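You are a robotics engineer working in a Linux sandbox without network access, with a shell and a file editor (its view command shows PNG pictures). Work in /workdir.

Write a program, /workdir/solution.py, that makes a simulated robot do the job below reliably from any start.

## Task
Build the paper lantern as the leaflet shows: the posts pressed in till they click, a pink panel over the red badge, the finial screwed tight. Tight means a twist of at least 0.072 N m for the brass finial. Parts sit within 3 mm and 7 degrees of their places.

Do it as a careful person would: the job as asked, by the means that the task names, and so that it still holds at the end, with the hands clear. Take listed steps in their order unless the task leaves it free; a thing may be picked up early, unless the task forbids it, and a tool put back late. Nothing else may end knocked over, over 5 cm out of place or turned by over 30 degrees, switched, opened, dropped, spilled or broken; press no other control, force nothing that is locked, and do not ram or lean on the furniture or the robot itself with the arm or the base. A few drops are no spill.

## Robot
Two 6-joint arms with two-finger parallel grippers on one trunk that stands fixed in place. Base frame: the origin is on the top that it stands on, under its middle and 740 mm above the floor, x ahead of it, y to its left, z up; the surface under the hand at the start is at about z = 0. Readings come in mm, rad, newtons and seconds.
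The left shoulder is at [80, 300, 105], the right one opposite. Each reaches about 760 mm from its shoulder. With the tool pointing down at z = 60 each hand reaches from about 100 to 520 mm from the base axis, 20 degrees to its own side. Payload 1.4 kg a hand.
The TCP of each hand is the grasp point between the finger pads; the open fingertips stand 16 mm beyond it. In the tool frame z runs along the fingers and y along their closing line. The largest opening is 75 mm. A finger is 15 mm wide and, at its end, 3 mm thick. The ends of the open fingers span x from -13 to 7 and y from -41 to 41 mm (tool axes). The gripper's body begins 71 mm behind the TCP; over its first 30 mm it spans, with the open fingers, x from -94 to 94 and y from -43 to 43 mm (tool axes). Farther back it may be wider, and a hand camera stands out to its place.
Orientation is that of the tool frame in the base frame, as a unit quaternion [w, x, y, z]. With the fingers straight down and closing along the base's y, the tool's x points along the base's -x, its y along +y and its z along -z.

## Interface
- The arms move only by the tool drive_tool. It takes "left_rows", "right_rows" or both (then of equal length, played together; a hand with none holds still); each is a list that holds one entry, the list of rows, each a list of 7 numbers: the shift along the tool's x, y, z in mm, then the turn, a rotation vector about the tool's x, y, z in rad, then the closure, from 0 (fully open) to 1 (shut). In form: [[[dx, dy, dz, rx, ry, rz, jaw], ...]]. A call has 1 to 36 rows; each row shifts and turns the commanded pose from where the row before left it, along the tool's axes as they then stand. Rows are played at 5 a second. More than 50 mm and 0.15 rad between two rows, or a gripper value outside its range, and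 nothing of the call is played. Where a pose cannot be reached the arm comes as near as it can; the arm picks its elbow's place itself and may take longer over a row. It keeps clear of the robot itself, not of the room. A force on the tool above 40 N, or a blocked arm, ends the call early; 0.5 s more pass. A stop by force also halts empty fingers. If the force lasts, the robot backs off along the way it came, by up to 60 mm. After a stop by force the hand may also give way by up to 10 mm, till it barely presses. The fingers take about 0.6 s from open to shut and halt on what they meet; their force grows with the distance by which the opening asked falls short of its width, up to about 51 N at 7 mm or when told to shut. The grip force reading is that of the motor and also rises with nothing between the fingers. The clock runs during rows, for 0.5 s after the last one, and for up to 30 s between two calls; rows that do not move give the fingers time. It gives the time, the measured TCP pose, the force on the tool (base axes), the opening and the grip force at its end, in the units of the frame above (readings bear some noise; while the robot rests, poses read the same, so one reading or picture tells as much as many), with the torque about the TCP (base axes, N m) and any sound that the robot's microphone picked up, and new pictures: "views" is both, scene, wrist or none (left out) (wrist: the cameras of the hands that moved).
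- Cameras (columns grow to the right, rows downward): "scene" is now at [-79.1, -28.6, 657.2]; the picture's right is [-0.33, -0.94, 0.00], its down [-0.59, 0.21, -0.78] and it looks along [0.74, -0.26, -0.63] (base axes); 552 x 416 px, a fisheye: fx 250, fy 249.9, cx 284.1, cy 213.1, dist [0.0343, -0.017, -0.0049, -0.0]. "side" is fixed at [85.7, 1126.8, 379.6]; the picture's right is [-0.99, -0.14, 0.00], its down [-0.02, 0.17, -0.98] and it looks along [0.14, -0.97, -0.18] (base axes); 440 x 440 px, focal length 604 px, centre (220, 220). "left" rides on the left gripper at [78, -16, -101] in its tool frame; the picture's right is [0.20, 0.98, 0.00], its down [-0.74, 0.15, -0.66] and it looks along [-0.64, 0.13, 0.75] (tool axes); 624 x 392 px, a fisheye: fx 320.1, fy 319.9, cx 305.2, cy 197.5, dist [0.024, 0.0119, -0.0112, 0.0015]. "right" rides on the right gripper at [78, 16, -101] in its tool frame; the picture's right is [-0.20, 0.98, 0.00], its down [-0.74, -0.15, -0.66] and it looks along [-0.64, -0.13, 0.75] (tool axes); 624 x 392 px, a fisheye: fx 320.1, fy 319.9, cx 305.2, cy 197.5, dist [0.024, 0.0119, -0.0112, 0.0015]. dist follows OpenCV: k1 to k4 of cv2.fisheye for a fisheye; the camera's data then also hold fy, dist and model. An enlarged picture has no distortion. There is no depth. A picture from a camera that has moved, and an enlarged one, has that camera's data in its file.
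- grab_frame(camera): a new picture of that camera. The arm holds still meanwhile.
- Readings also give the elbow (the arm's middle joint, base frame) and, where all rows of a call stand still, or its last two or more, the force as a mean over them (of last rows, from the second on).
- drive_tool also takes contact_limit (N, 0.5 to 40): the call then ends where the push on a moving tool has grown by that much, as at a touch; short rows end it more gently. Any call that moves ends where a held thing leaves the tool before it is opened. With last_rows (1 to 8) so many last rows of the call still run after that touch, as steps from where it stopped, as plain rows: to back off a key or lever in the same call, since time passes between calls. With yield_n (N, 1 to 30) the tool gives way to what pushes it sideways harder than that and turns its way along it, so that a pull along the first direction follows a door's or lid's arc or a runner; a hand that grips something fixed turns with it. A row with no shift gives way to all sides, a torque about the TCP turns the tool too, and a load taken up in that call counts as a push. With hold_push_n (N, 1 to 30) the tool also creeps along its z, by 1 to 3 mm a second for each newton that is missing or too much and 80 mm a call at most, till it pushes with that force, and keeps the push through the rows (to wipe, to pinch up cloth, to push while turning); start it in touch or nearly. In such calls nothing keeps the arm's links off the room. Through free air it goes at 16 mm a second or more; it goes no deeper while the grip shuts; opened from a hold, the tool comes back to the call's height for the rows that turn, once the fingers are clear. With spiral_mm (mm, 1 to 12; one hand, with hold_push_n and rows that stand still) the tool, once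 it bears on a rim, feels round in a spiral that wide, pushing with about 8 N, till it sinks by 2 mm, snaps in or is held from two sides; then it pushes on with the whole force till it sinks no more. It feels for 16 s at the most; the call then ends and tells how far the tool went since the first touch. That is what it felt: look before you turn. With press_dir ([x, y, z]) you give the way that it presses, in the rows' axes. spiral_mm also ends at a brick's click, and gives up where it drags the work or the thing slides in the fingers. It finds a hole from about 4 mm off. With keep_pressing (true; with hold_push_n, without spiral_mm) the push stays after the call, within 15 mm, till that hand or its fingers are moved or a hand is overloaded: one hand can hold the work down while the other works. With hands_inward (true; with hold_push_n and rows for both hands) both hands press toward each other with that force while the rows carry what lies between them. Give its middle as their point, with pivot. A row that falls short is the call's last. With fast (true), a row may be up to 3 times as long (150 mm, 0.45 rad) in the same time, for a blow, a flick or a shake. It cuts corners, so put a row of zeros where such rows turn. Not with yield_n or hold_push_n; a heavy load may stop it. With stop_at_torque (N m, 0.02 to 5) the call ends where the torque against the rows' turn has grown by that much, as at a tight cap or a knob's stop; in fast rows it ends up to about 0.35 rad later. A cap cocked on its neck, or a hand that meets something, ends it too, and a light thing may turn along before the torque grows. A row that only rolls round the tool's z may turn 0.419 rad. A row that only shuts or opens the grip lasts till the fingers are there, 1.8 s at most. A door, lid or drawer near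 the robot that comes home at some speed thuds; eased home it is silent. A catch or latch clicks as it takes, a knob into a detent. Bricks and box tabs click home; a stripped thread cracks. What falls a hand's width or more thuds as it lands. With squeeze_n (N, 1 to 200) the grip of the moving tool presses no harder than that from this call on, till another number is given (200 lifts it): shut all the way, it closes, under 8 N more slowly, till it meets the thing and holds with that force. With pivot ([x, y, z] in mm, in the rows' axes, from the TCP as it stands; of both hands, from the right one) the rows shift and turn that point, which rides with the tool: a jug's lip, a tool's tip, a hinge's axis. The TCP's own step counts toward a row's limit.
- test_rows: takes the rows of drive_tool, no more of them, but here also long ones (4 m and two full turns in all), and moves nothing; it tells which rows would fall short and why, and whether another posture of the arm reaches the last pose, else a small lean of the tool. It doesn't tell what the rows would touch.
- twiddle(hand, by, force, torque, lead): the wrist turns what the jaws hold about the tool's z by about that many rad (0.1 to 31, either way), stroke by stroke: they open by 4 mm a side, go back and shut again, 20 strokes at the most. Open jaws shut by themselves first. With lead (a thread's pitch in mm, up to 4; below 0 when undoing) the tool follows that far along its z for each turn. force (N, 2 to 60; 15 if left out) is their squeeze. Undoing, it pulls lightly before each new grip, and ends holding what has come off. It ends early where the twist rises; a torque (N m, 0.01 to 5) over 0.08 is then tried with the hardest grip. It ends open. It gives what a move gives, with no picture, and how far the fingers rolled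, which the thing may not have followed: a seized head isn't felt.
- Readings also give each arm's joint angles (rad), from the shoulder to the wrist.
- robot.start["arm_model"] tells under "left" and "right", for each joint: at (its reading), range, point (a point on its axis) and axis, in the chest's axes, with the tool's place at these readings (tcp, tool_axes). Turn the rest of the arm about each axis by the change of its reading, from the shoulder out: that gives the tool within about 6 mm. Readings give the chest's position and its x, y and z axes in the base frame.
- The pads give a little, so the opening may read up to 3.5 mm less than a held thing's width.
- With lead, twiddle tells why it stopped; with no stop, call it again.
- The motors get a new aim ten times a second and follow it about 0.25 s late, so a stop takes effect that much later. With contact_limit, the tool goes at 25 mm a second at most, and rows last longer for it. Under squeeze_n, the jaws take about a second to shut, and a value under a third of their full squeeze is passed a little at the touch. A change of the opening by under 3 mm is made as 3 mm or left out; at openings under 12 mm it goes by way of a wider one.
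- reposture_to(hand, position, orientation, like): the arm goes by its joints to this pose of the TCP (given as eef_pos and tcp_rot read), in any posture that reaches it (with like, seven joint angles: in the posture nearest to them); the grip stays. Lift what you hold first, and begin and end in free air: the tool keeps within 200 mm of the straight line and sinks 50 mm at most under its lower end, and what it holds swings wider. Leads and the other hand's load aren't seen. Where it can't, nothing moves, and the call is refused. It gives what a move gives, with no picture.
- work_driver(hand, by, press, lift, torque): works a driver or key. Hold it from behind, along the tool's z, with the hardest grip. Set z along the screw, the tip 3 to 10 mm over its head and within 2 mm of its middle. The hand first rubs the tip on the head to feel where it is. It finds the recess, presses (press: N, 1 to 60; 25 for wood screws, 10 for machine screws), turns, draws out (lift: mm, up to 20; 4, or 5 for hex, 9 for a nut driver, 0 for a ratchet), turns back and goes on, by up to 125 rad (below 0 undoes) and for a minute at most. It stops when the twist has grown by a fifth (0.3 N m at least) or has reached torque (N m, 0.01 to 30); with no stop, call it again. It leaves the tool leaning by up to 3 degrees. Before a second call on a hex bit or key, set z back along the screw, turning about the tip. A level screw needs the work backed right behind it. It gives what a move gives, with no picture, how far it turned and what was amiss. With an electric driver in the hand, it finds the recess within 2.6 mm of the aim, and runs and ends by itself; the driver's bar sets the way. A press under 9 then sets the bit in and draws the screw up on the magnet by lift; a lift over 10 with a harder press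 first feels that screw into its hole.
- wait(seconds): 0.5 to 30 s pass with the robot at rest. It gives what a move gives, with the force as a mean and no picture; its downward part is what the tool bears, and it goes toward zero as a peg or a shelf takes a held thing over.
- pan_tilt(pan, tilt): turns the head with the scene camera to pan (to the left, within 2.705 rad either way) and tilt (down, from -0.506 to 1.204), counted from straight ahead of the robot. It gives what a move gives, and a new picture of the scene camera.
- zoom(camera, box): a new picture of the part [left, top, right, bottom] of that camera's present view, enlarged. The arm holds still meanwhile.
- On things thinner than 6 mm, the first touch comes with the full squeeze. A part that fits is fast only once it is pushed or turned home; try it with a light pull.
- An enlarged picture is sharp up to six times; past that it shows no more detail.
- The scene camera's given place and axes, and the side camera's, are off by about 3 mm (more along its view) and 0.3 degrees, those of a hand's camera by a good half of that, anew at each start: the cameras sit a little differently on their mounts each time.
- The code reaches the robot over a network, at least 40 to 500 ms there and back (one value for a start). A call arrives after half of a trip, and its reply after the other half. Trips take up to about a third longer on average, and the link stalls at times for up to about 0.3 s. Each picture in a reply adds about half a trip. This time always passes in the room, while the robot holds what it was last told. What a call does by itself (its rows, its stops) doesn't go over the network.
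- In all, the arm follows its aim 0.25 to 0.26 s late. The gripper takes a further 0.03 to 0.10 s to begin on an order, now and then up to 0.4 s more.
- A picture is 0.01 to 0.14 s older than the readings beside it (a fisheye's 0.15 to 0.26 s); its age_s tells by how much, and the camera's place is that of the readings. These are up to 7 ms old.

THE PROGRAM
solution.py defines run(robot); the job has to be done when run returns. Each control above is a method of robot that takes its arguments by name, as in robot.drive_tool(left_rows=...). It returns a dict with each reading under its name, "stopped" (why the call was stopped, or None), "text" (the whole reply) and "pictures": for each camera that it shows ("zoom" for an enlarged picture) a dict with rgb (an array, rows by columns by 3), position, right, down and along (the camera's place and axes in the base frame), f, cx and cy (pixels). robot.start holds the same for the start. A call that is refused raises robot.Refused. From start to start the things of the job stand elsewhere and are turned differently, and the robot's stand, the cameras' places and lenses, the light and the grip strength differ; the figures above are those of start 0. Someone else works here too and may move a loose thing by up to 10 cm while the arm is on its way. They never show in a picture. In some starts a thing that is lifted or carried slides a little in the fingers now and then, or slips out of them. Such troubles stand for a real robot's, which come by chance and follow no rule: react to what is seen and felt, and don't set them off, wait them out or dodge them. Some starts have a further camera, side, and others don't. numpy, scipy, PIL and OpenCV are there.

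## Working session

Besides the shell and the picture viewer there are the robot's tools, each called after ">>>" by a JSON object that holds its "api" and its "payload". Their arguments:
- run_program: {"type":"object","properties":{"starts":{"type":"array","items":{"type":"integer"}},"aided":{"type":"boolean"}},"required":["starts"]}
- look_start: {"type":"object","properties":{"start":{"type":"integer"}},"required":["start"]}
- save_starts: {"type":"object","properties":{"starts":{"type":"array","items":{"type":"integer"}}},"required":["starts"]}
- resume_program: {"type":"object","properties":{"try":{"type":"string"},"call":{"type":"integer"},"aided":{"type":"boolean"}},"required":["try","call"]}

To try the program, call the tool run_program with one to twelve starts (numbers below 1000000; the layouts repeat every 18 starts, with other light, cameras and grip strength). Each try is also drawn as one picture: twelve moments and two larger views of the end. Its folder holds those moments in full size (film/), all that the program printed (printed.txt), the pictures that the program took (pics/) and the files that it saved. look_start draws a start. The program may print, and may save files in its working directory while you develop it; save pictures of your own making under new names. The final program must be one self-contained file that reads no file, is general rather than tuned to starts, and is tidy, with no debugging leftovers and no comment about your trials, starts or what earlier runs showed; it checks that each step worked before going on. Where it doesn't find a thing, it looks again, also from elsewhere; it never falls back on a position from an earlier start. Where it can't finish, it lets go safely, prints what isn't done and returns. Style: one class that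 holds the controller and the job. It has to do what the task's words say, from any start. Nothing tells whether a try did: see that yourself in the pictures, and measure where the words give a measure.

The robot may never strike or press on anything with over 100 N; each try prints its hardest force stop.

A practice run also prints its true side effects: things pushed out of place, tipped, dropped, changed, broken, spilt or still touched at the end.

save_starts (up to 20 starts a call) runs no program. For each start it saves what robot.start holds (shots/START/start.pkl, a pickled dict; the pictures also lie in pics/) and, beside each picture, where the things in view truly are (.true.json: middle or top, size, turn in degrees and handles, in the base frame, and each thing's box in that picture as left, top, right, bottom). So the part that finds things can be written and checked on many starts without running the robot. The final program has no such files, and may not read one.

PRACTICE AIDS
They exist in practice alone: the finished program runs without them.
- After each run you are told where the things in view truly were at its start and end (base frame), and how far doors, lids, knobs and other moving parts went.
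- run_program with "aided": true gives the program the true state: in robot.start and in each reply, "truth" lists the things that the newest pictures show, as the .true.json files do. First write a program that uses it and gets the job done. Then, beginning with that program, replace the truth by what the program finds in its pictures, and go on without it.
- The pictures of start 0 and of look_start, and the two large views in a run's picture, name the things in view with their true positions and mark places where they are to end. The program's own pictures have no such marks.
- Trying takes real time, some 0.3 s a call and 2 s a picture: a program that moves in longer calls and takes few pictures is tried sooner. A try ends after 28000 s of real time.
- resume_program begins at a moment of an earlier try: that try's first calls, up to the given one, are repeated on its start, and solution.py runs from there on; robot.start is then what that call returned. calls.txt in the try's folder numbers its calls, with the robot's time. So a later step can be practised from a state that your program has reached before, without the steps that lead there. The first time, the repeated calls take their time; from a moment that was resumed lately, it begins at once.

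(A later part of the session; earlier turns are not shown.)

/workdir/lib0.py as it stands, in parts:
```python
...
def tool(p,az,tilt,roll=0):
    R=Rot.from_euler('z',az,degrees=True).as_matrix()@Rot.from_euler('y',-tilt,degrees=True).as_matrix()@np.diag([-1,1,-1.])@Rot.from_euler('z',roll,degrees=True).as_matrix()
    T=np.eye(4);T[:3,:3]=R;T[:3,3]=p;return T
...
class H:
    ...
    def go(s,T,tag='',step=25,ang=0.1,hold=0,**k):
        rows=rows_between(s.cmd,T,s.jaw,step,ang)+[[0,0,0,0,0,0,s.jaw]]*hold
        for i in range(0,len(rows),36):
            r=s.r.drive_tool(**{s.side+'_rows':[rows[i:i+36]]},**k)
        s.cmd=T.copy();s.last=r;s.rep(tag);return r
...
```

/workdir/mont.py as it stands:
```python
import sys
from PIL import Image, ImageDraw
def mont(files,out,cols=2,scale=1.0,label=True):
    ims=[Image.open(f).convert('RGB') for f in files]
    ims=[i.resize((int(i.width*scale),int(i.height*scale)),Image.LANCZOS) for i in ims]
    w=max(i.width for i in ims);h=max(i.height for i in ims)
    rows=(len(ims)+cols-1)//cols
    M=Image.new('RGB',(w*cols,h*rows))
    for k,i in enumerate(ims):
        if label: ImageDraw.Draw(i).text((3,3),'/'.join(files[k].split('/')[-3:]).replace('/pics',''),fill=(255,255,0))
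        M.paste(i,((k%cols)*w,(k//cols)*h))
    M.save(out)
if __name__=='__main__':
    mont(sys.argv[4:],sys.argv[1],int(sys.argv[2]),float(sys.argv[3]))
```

View /workdir/tmp/a.png

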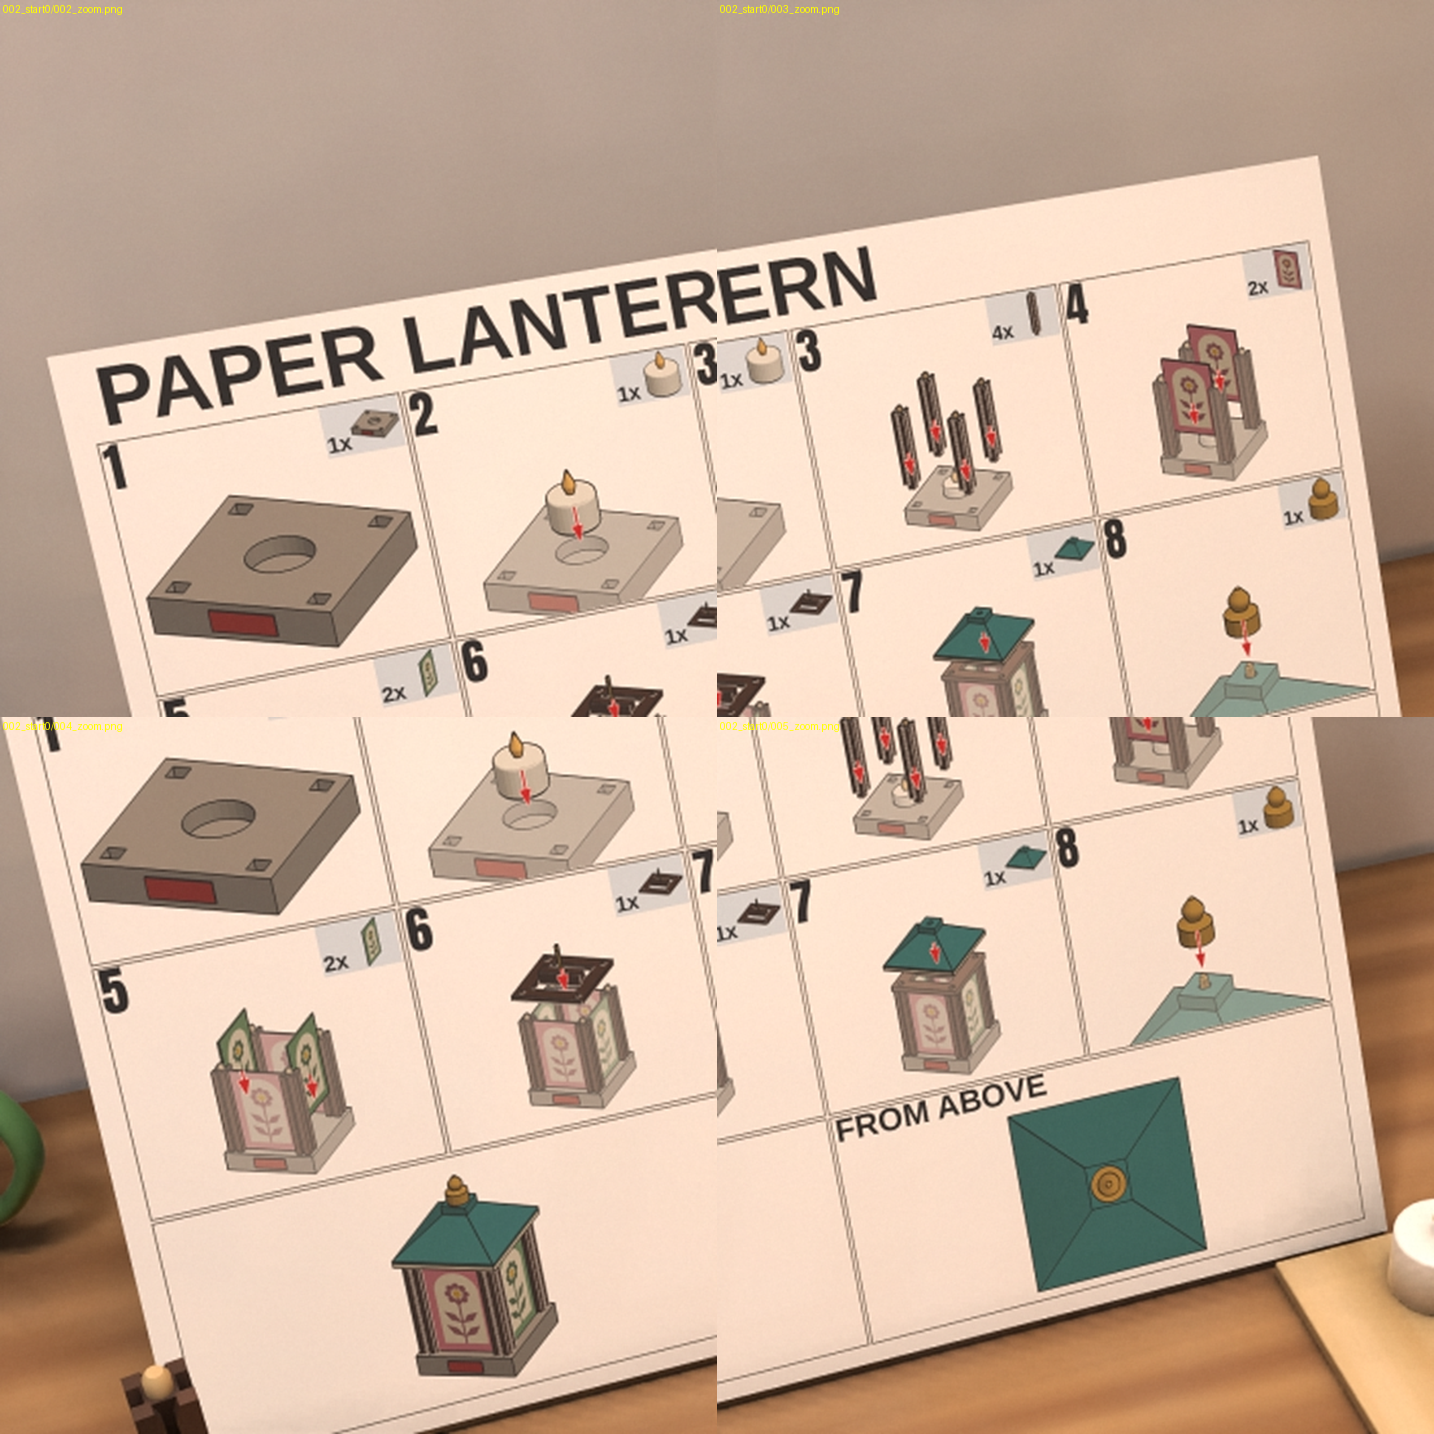

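```bash
cd /workdir; python3 mont.py tmp/a.png 2 1.1 runs/003_start0/pics/07*_{right,zoom}.png
```

```text
(no output)
```

View /workdir/tmp/a.png

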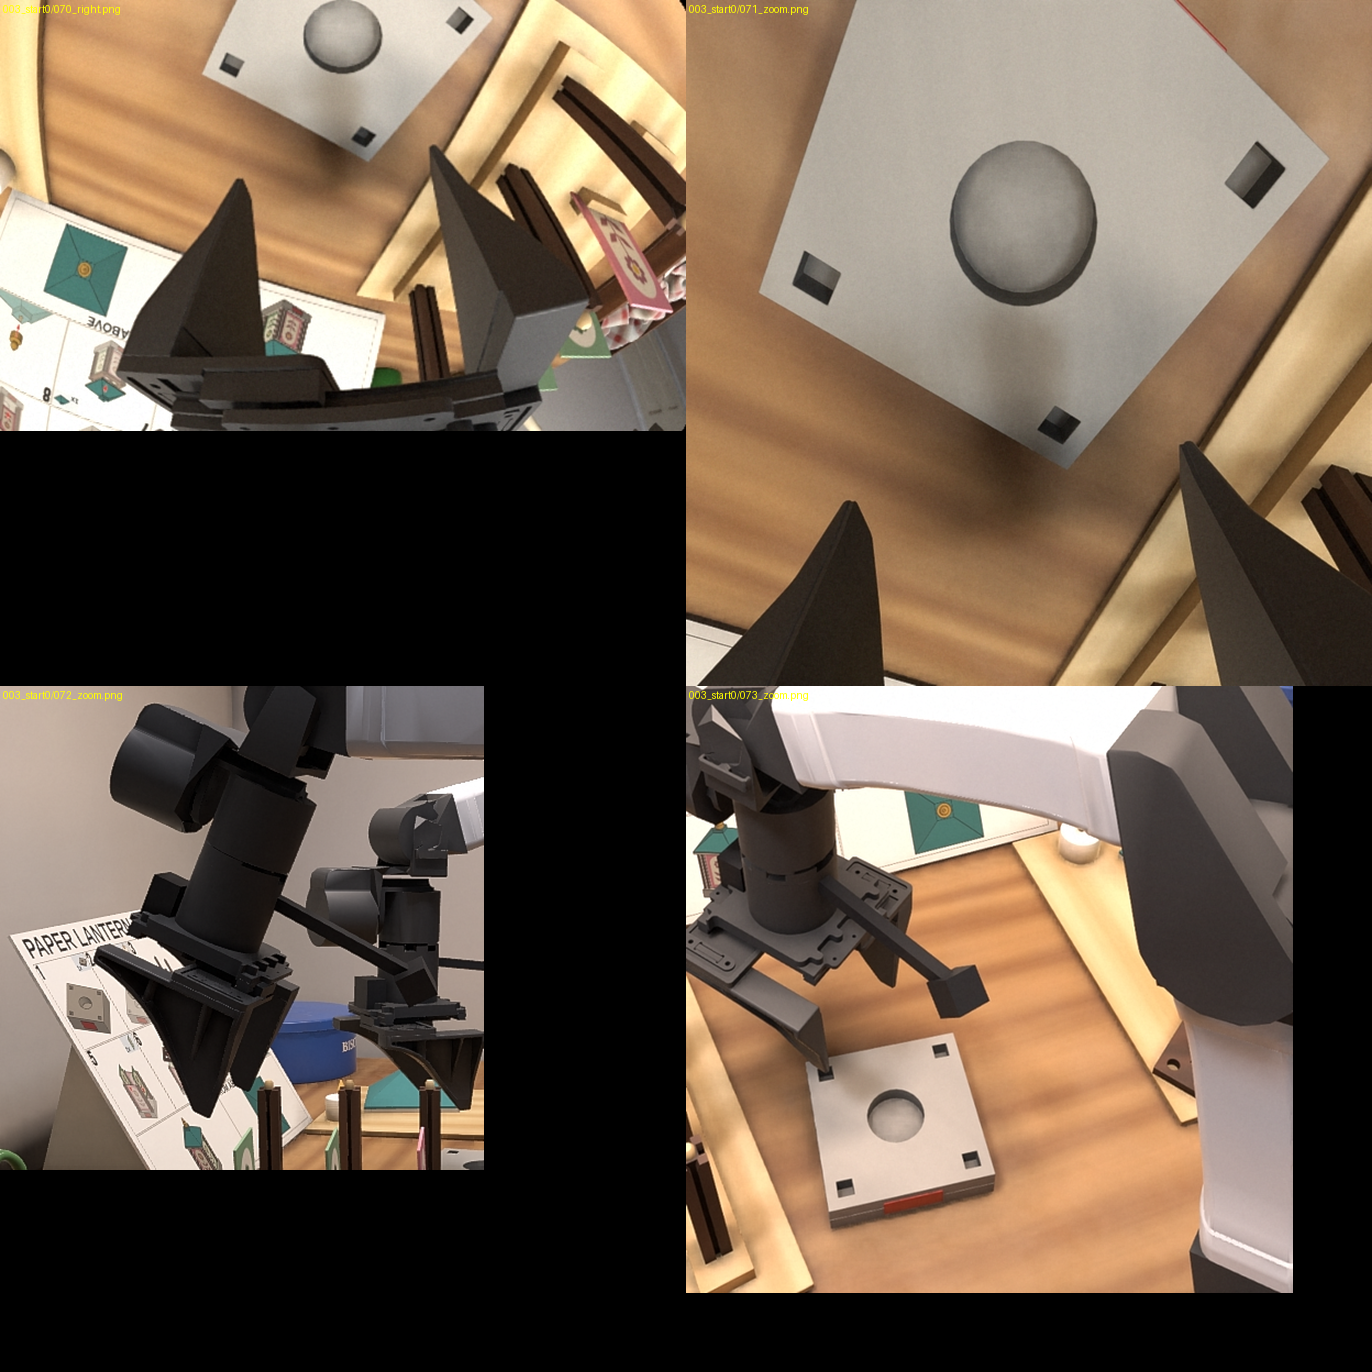

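```bash
cd /workdir; cat >> lib0.py <<'EOF'
CAM={'left':np.array([78,-16,-101.]),'right':np.array([78,16,-101.])}
def look_pose(side,target,dist,az,tilt,roll=0,ang=20):
    T=tool([0,0,0],az,tilt,roll)
    d=np.array([-np.sin(np.radians(ang)),0,np.cos(np.radians(ang))])
    T[:3,3]=np.array(target)-T[:3,:3]@(CAM[side]+d*dist);return T
def proj(p,P):
    v=np.array(P,float)-p['position'];c=np.array([v@p['right'],v@p['down'],v@p['along']])
    if 'dist' in p:
        r=np.hypot(c[0],c[1]);th=np.arctan2(r,c[2]);k=p['dist'];td=th*(1+k[0]*th**2+k[1]*th**4+k[2]*th**6+k[3]*th**8)
        return np.array([p['cx']+p['f']*td*c[0]/r,p['cy']+p['fy']*td*c[1]/r])
    return np.array([p['cx']+p['f']*c[0]/c[2],p['cy']+p['f']*c[1]/c[2]])
LOG=[]
def zoom_at(robot,cam,pic,P,rad,tag=''):
    u=proj(pic,P);h=pic['f']*rad/np.linalg.norm(np.array(P)-pic['position'])
    H_,W_=pic['rgb'].shape[:2];h=min(h,H_/2-1)
    u=np.clip(u,h,[W_-h,H_-h])
    r=robot.zoom(camera=cam,box=[int(u[0]-h),int(u[1]-h),int(u[0]+h),int(u[1]+h)])
    LOG.append((tag,cam,r));return r
EOF
cat lib0.py > solution.py; cat >> solution.py <<'EOF'
def run(robot):
    L=H(robot,'left');R=H(robot,'right')
    sc=robot.start['pictures']['scene'];sd=robot.start['pictures']['side']
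    zoom_at(robot,'scene',sc,[403,-665,12],40,'finial');zoom_at(robot,'scene',sc,[474,-384,32],50,'light')
    zoom_at(robot,'scene',sc,[407,-483,34],100,'roof');zoom_at(robot,'scene',sc,[232,-405,39],100,'frame')
    zoom_at(robot,'scene',sc,[225,-1,77],90,'post');zoom_at(robot,'scene',sc,[268,-136,13],90,'base')
    def see(h,P,dist,az,tilt,rad,tag,roll=0):
        r=h.go(look_pose(h.side,P,dist,az,tilt,roll),tag,views='wrist',hold=2);LOG.append((tag,h.side,r))
        zoom_at(robot,h.side,r['pictures'][h.side],P,rad,tag)
    R.go(tool([230,-560,150],-50,10),'R up')
    see(R,[403,-665,12],190,-45,10,35,'finial')
    see(R,[403,-665,12],190,-10,30,35,'finial')
    R.go(tool([330,-500,160],-20,20),'R up')
    see(R,[407,-483,34],220,-25,10,100,'roof')
    see(R,[407,-483,50],200,-25,40,40,'roof')
    see(R,[474,-384,32],200,-10,40,45,'light')
    R.go(tool([300,-400,160],-20,10),'R up')
    see(R,[232,-405,39],220,-30,0,100,'frame')
    see(R,[232,-405,39],200,-30,25,60,'frame')
    R.go(tool([300,-350,170],0,20),'R up')
    L.go(tool([350,294,220],0,30),'up')
    see(L,[225,-1,135],190,-60,25,30,'post')
    see(L,[294,9,135],190,-50,45,30,'post')
    L.go(tool([300,250,220],-20,30),'up')
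    zoom_at(robot,'side',sd,[225,-1,77],90,'post')
    zoom_at(robot,'side',sd,[210,110,63],70,'panel')
    zoom_at(robot,'side',sd,[232,-405,39],100,'frame')
    zoom_at(robot,'side',sd,[440,-450,39],110,'roof')
    see(R,[225,-1,40],220,65,30,60,'post')
    see(R,[225,-1,110],220,65,50,45,'post')
    B=[268,-136,26]
    for az,tilt,dist,roll in [(35,0,260,0),(35,20,260,0),(35,40,260,0),(35,20,260,0),(35,0,260,0),(10,20,260,0),(-20,20,260,0),(35,20,260,0),(70,20,260,0),(35,20,260,0),(35,10,260,40),(35,10,260,-40),(35,10,260,0),(35,30,340,0),(35,10,220,0)]:
        r=R.go(look_pose('right',B,dist,az,tilt,roll),'cal',views='wrist',hold=2);LOG.append(('cal','right',r))
        zoom_at(robot,'right',r['pictures']['right'],B,105,'calz')
    zoom_at(robot,'right',r['pictures']['right'],[268+50,-136+40,26],25,'socket')
    pickle.dump(LOG,open('log.pkl','wb'))
EOF
```

```text
(no output)
```

>>> {"api": "run_program", "payload": {"starts": [0]}}

```text
start 0: the program ran to its end; ended at 115 s after 69 calls; force stops 0; side effects: none; picture: runs/004_start0/film.png
truly, at the start (base frame, mm): lantern base middle [268.0, -136.0, 13.0], turned -97.0 degrees; lantern panel middle [210.0, 110.0, 63.0], turned -82.0 degrees; lantern panel middle [349.0, 130.0, 63.0], turned -82.0 degrees; lantern panel middle [280.0, 120.0, 63.0], turned -82.0 degrees; lantern panel middle [418.0, 141.0, 63.0], turned -82.0 degrees; battery tea light middle [474.0, -384.0, 32.0], turned -89.0 degrees; top frame middle [232.0, -405.0, 39.0], turned -56.0 degrees; lantern roof middle [407.0, -483.0, 34.0], turned -170.0 degrees; lantern post middle [225.0, -1.0, 77.0], turned -82.0 degrees; lantern post middle [294.0, 9.0, 77.0], turned -82.0 degrees; lantern post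 middle [363.0, 19.0, 77.0], turned -82.0 degrees; lantern post middle [433.0, 30.0, 77.0], turned -82.0 degrees; brass finial middle [403.0, -665.0, 12.0], turned -108.0 degrees; tea towel middle [326.0, 367.0, 21.0], its own corners [[207.0, 438.0, 7.0], [207.0, 282.0, 19.0], [443.0, 296.0, 7.0], [443.0, 437.0, 7.0]], 32% lying open; linen tray middle [325.0, 365.0, 20.0], turned -90.0 degrees; teapot lid middle [646.0, 297.0, 129.0], turned -70.0 degrees
truly, at the end (base frame, mm): lantern base middle [268.0, -136.0, 13.0], turned -97.0 degrees; lantern panel middle [210.0, 110.0, 63.0], turned -82.0 degrees; lantern panel middle [349.0, 130.0, 63.0], turned -82.0 degrees; lantern panel middle [280.0, 120.0, 63.0], turned -82.0 degrees; lantern panel middle [418.0, 141.0, 63.0], turned -82.0 degrees; battery tea light middle [474.0, -384.0, 32.0], turned -89.0 degrees; top frame middle [232.0, -405.0, 39.0], turned -56.0 degrees; lantern roof middle [407.0, -483.0, 34.0], turned -170.0 degrees; lantern post middle [225.0, -1.0, 77.0], turned -82.0 degrees; lantern post middle [294.0, 9.0, 77.0], turned -82.0 degrees; lantern post middle [363.0, 19.0, 77.0], turned -82.0 degrees; lantern post middle [433.0, 30.0, 77.0], turned -82.0 degrees; brass finial middle [403.0, -665.0, 12.0], turned -108.0 degrees; tea towel middle [326.0, 367.0, 21.0], its own corners [[207.0, 438.0, 7.0], [207.0, 282.0, 19.0], [443.0, 296.0, 7.0], [443.0, 437.0, 7.0]], 32% lying open; linen tray middle [325.0, 365.0, 20.0], turned -90.0 degrees; post board middle [318.0, 86.0, 13.0], turned -82.0 degrees
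1 pos [ 253.5 -138.   169.8] err [-14.73  17.37   0.48] [ 0.39 -0.48  0.02] F [-3.5, -2.1, -3.0] q [0.684, 0.094, 0.0, 1.546, 1.491, 1.569, 0.073] w 75.0 None
cal t 66.2 pos [ 215.6 -166.2  160.4] err [-13.01  16.91   3.46] [-0.61  0.37 -0.09] F [3.4, 0.9, 2.6] q [0.721, -0.386, 0.0, 1.99, 1.204, 1.613, 0.105] w 75.0 None
cal t 69.2 pos [ 180.7 -191.5  132.6] err [-14.16  15.25   3.83] [-0.71  0.1  -0.21] F [0.5, 0.0, 1.9] q [0.845, -0.934, 0.0, 2.402, 0.998, 1.726, 0.18] w 75.0 None
cal t 72.2 pos [ 215.4 -168.6  157.1] err [-13.21  14.51   0.16] [-0.05 -0.64 -0.78] F [-1.9, -1.3, -2.7] q [0.719, -0.414, 0.0, 2.021, 1.18, 1.621, 0.112] w 75.0 None
cal t 75.4 pos [ 255.8 -141.9  170. ] err [-12.43  13.47   0.68] [-0.31 -0.94 -0.67] F [-3.4, -1.5, -2.9] q [0.675, 0.093, 0.0, 1.546, 1.492, 1.585, 0.077] w 75.0 None
cal t 78.9 pos [ 198.3 -145.5  159.4] err [-14.09  16.55   2.46] [-0.49  0.43 -0.18] F [1.5, 1.4, 2.6] q [0.888, -0.344, 0.0, 1.958, 1.269, 1.796, 0.686] w 75.0 None
cal t 82.3 pos [ 193.9 -113.9  157.4] err [-12.92  16.86   0.46] [-0.15  0.14 -0.26] F [-1.2, -2.7, -3.3] q [1.012, -0.183, 0.0, 1.843, 1.412, 1.911, 1.354] w 75.0 None
cal t 86.5 pos [ 213.6 -169.2  160.8] err [-15.01  13.91   3.86] [-0.91  0.06 -0.65] F [0.8, 2.5, 2.3] q [0.723, -0.398, 0.0, 1.993, 1.211, 1.621, 0.112] w 75.0 None
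cal t 90.1 pos [ 250.2 -181.1  158.1] err [-12.56  16.08   1.16] [-0.53 -0.37 -0.84] F [-1.6, 0.7, -1.4] q [0.525, -0.293, 0.0, 1.934, 1.227, 1.367, -0.654] w 75.0 None
cal t 93.8 pos [ 217.  -165.9  160.7] err [-11.61  17.21   3.76] [-0.3   0.11 -0.07] F [1.0, -1.1, 1.6] q [0.716, -0.387, 0.0, 1.99, 1.197, 1.609, 0.099] w 75.0 None
cal t 97.7 pos [ 222.7 -149.2  163.6] err [-12.87  15.9   -0.3 ] [-0.61 -0.65 -0.03] F [-3.1, -1.2, -3.0] q [0.632, -0.22, 0.0, 1.857, 1.328, 1.59, 0.717] w 75.0 None
cal t 102.9 pos [ 247.7 -150.2  169.3] err [-12.52  14.79   1.82] [ 0.06 -0.1  -1.49] F [-1.2, -2.9, -1.9] q [0.787, -0.124, 0.0, 1.758, 1.335, 1.607, -0.501] w 75.0 None
cal t 106.5 pos [ 237.8 -152.   167.9] err [-10.18  17.55   2.65] [-0.45 -0.61  0.1 ] F [1.9, 1.6, 1.8] q [0.698, -0.136, 0.0, 1.766, 1.335, 1.597, 0.082] w 75.0 None
cal t 109.7 pos [ 149.  -210.9  204.1] err [-11.53  19.89   8.02] [ 0.3  -0.57  0.12] F [2.9, -0.8, 2.0] q [0.89, -0.778, 0.0, 1.997, 1.407, 1.712, 0.239] w 75.0 None
cal t 113.2 pos [ 246.9 -145.   132.4] err [-17.46  13.08   1.8 ] [-1.16  0.4  -0.88] F [-3.6, -2.1, -2.7] q [0.695, -0.087, 0.0, 1.864, 1.21, 1.6, 0.094] w 75.0 None
```

```bash
cd /workdir; cut -c1-200 runs/004_start0/printed.txt | head -18; cd runs/004_start0/pics; ls *.png | tr '\n' ' '; cd /workdir; Z=($(ls runs/004_start0/pics/*zoom.png)); python3 mont.py tmp/a.png 3 0.95 ${Z[@]:6:9}
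```

```text
R up t 6.4 pos [ 229.4 -561.1  146.9] err [-0.6 -1.1 -3.1] [0.88 0.37 0.34] F [1.6, -4.5, 2.8] q [-0.991, 0.175, 0.0, 1.532, 1.278, 1.546, -0.122] w 75.0 None
finial t 9.2 pos [ 373.7 -664.4  105. ] err [-17.53  11.46  14.38] [-1.6  -1.66 -0.44] F [1.0, -1.5, 2.6] q [-0.86, 0.99, 0.0, 0.415, 1.522, 1.555, -0.065] w 75.0 None
finial t 13.0 pos [ 355.3 -659.8   85.3] err [-17.84  16.18  -0.36] [ 0.51  0.85 -0.94] F [4.6, -4.9, 1.5] q [-0.948, 0.534, 0.0, 1.323, 0.902, 1.227, -0.688] w 75.0 None
R up t 16.6 pos [ 316.2 -489.2  163.5] err [-13.8  10.8   3.5] [-0.66 -0.95 -0.43] F [-1.4, -0.3, -2.3] q [-0.651, 0.019, 0.0, 1.653, 1.115, 1.47, -0.278] w 75.0 None
roof t 18.6 pos [ 366.7 -474.5  142.7] err [-19.36  16.39   4.1 ] [-0.17 -0.9  -0.51] F [-4.3, 2.5, -3.9] q [-0.517, 0.309, 0.0, 1.382, 1.262, 1.553, -0.07] w 75.0 None
roof t 22.1 pos [ 338.6 -462.7  126.7] err [-17.65  14.29   3.93] [ 0.15  0.6  -1.08] F [2.7, -1.1, 2.6] q [-0.548, -0.257, 0.0, 2.147, 0.565, 1.513, -0.073] w 75.0 None
light t 25.2 pos [ 401.4 -376.9  102.6] err [-22.03  14.43  -2.17] [-0.19  0.82 -0.36] F [-4.0, -1.6, -2.4] q [-0.229, -0.133, 0.0, 2.143, 0.449, 1.545, -0.04] w 75.0 None
R up t 28.2 pos [ 285.3 -382.6  161.5] err [-14.7  17.4   1.5] [-0.09 -0.58  0.01] F [-0.2, 0.3, -1.1] q [-0.351, -0.113, 0.0, 1.772, 1.299, 1.569, -0.002] w 75.0 None
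frame t 30.3 pos [ 216.1 -407.1  147.4] err [-10.29  13.13   2.67] [-0.49 -0.94 -0.49] F [3.6, -1.0, 1.5] q [-0.588, -0.161, 0.0, 1.881, 1.403, 1.571, -0.056] w 75.0 None
frame t 33.5 pos [ 183.5 -388.8  127.8] err [-16.21  16.03   5.95] [-0.19  0.5  -0.73] F [2.1, -1.2, 2.3] q [-0.635, -0.716, 0.0, 2.285, 1.141, 1.536, -0.093] w 75.0 None
R up t 36.5 pos [ 285.2 -337.3  171.7] err [-14.8  12.7   1.7] [-0.59 -0.73 -1.27] F [-5.0, -1.3, -5.4] q [-0.166, -0.312, 0.0, 1.901, 1.196, 1.531, -0.138] w 75.0 None
up t 38.7 pos [346.2 293.8 220.1] err [-3.8 -0.2  0.1] [-0.19  0.82 -0.17] F [3.1, 1.4, 4.3] q [0.023, -0.188, 0.0, 1.648, 1.173, 1.578, 0.017] w 75.0 None
post t 42.5 pos [228.4  29.4 209.7] err [ 0.03  4.24 -1.08] [-0.21 -0.43  0.57] F [-2.4, 3.5, -5.5] q [1.014, -0.017, 0.0, 1.52, 1.197, 1.566, -0.023] w 75.0 None
post t 45.6 pos [276.7  53.8 198.2] err [-0.23 -0.44 -0.83] [0.74 0.35 0.17] F [1.9, -2.9, 3.0] q [0.845, -0.293, 0.0, 1.932, 0.733, 1.557, -0.021] w 75.0 None
up t 49.1 pos [299.2 248.5 219.1] err [-0.8 -1.5 -0.9] [-0.03 -0.49  0.21] F [-4.3, 0.1, -5.3] q [0.183, -0.354, 0.0, 1.775, 1.196, 1.491, -0.143] w 75.0 None
post t 55.6 pos [204.4 -43.4 132. ] err [-13.77  10.11  -0.94] [-1.01  0.31 -1.21] F [0.3, -0.9, -0.1] q [1.052, -0.211, 0.0, 2.019, 0.829, 1.545, -0.056] w 75.0 None
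post t 58.6 pos [193.1 -63.8 182.1] err [-12.92  15.76   2.03] [-0.76  0.08 -0.74] F [1.3, 2.2, 2.7] q [1.025, -0.6, 0.0, 2.215, 0.67, 1.497, -0.066] w 75.0 None
cal t 63.1 pos [ 253.5 -138.   169.8] err [-14.73  17.37   0.48] [ 0.39 -0.48  0.02] F [-3.5, -2.1, -3.0] q [0.684, 0.094, 0.0, 1.546, 1.491, 1.569, 0.073] w 75.0 None
000_left.png 000_right.png 000_scene.png 000_side.png 001_zoom.png 002_zoom.png 003_zoom.png 004_zoom.png 005_zoom.png 006_zoom.png 009_right.png 010_zoom.png 011_right.png 013_zoom.png 015_right.png 017_zoom.png 018_right.png 019_zoom.png 020_right.png 022_zoom.png 024_right.png 026_zoom.png 027_right.png 028_zoom.png 032_left.png 034_zoom.png 035_left.png 036_zoom.png 039_zoom.png 040_zoom.png 041_zoom.png 042_zoom.png 043_right.png 045_zoom.png 046_right.png 047_zoom.png 048_right.png 050_zoom.png 051_right.png 052_zoom.png 053_right.png 055_zoom.png 056_right.png 057_zoom.png 058_right.png 060_zoom.png 061_right.png 062_zoom.png 063_right.png 065_zoom.png 066_right.png 067_zoom.png 068_right.png 070_zoom.png 071_right.png 072_zoom.png 073_right.png 075_zoom.png 076_right.png 078_zoom.png 079_right.png 080_zoom.png 081_right.png 083_zoom.png 084_right.png 085_zoom.png 086_zoom.png 
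```

View /workdir/tmp/a.png

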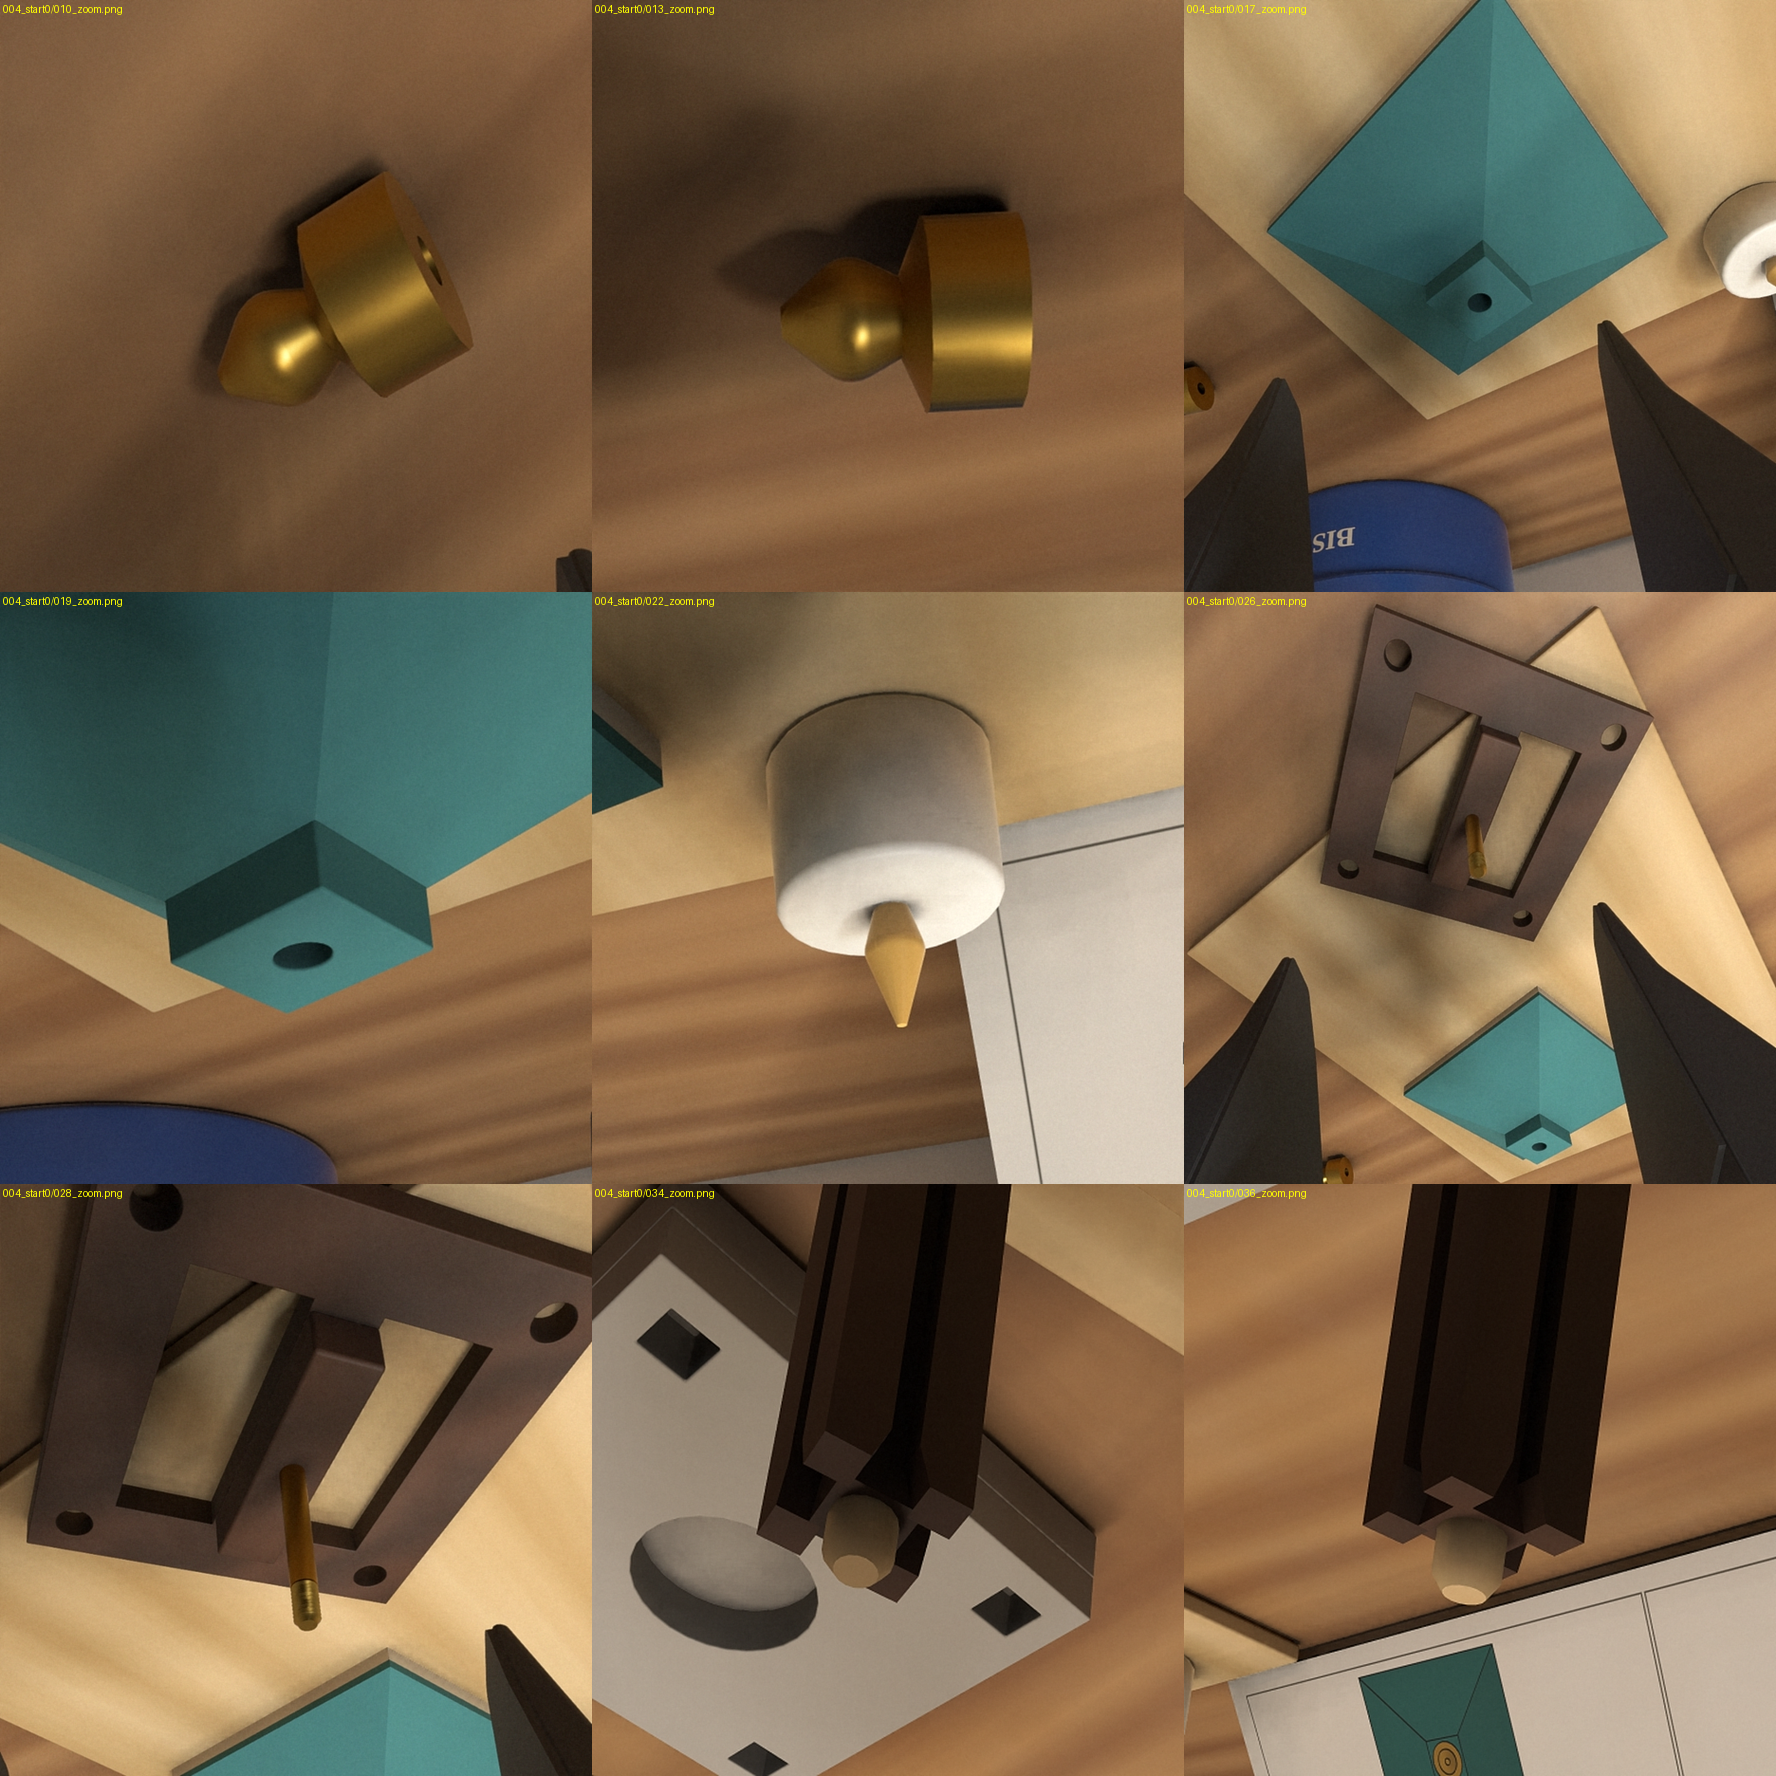

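```bash
cd /workdir; Z=($(ls runs/004_start0/pics/*zoom.png)); python3 mont.py tmp/a.png 3 0.95 ${Z[@]:15:7} ${Z[@]: -2}
```

```text
(no output)
```

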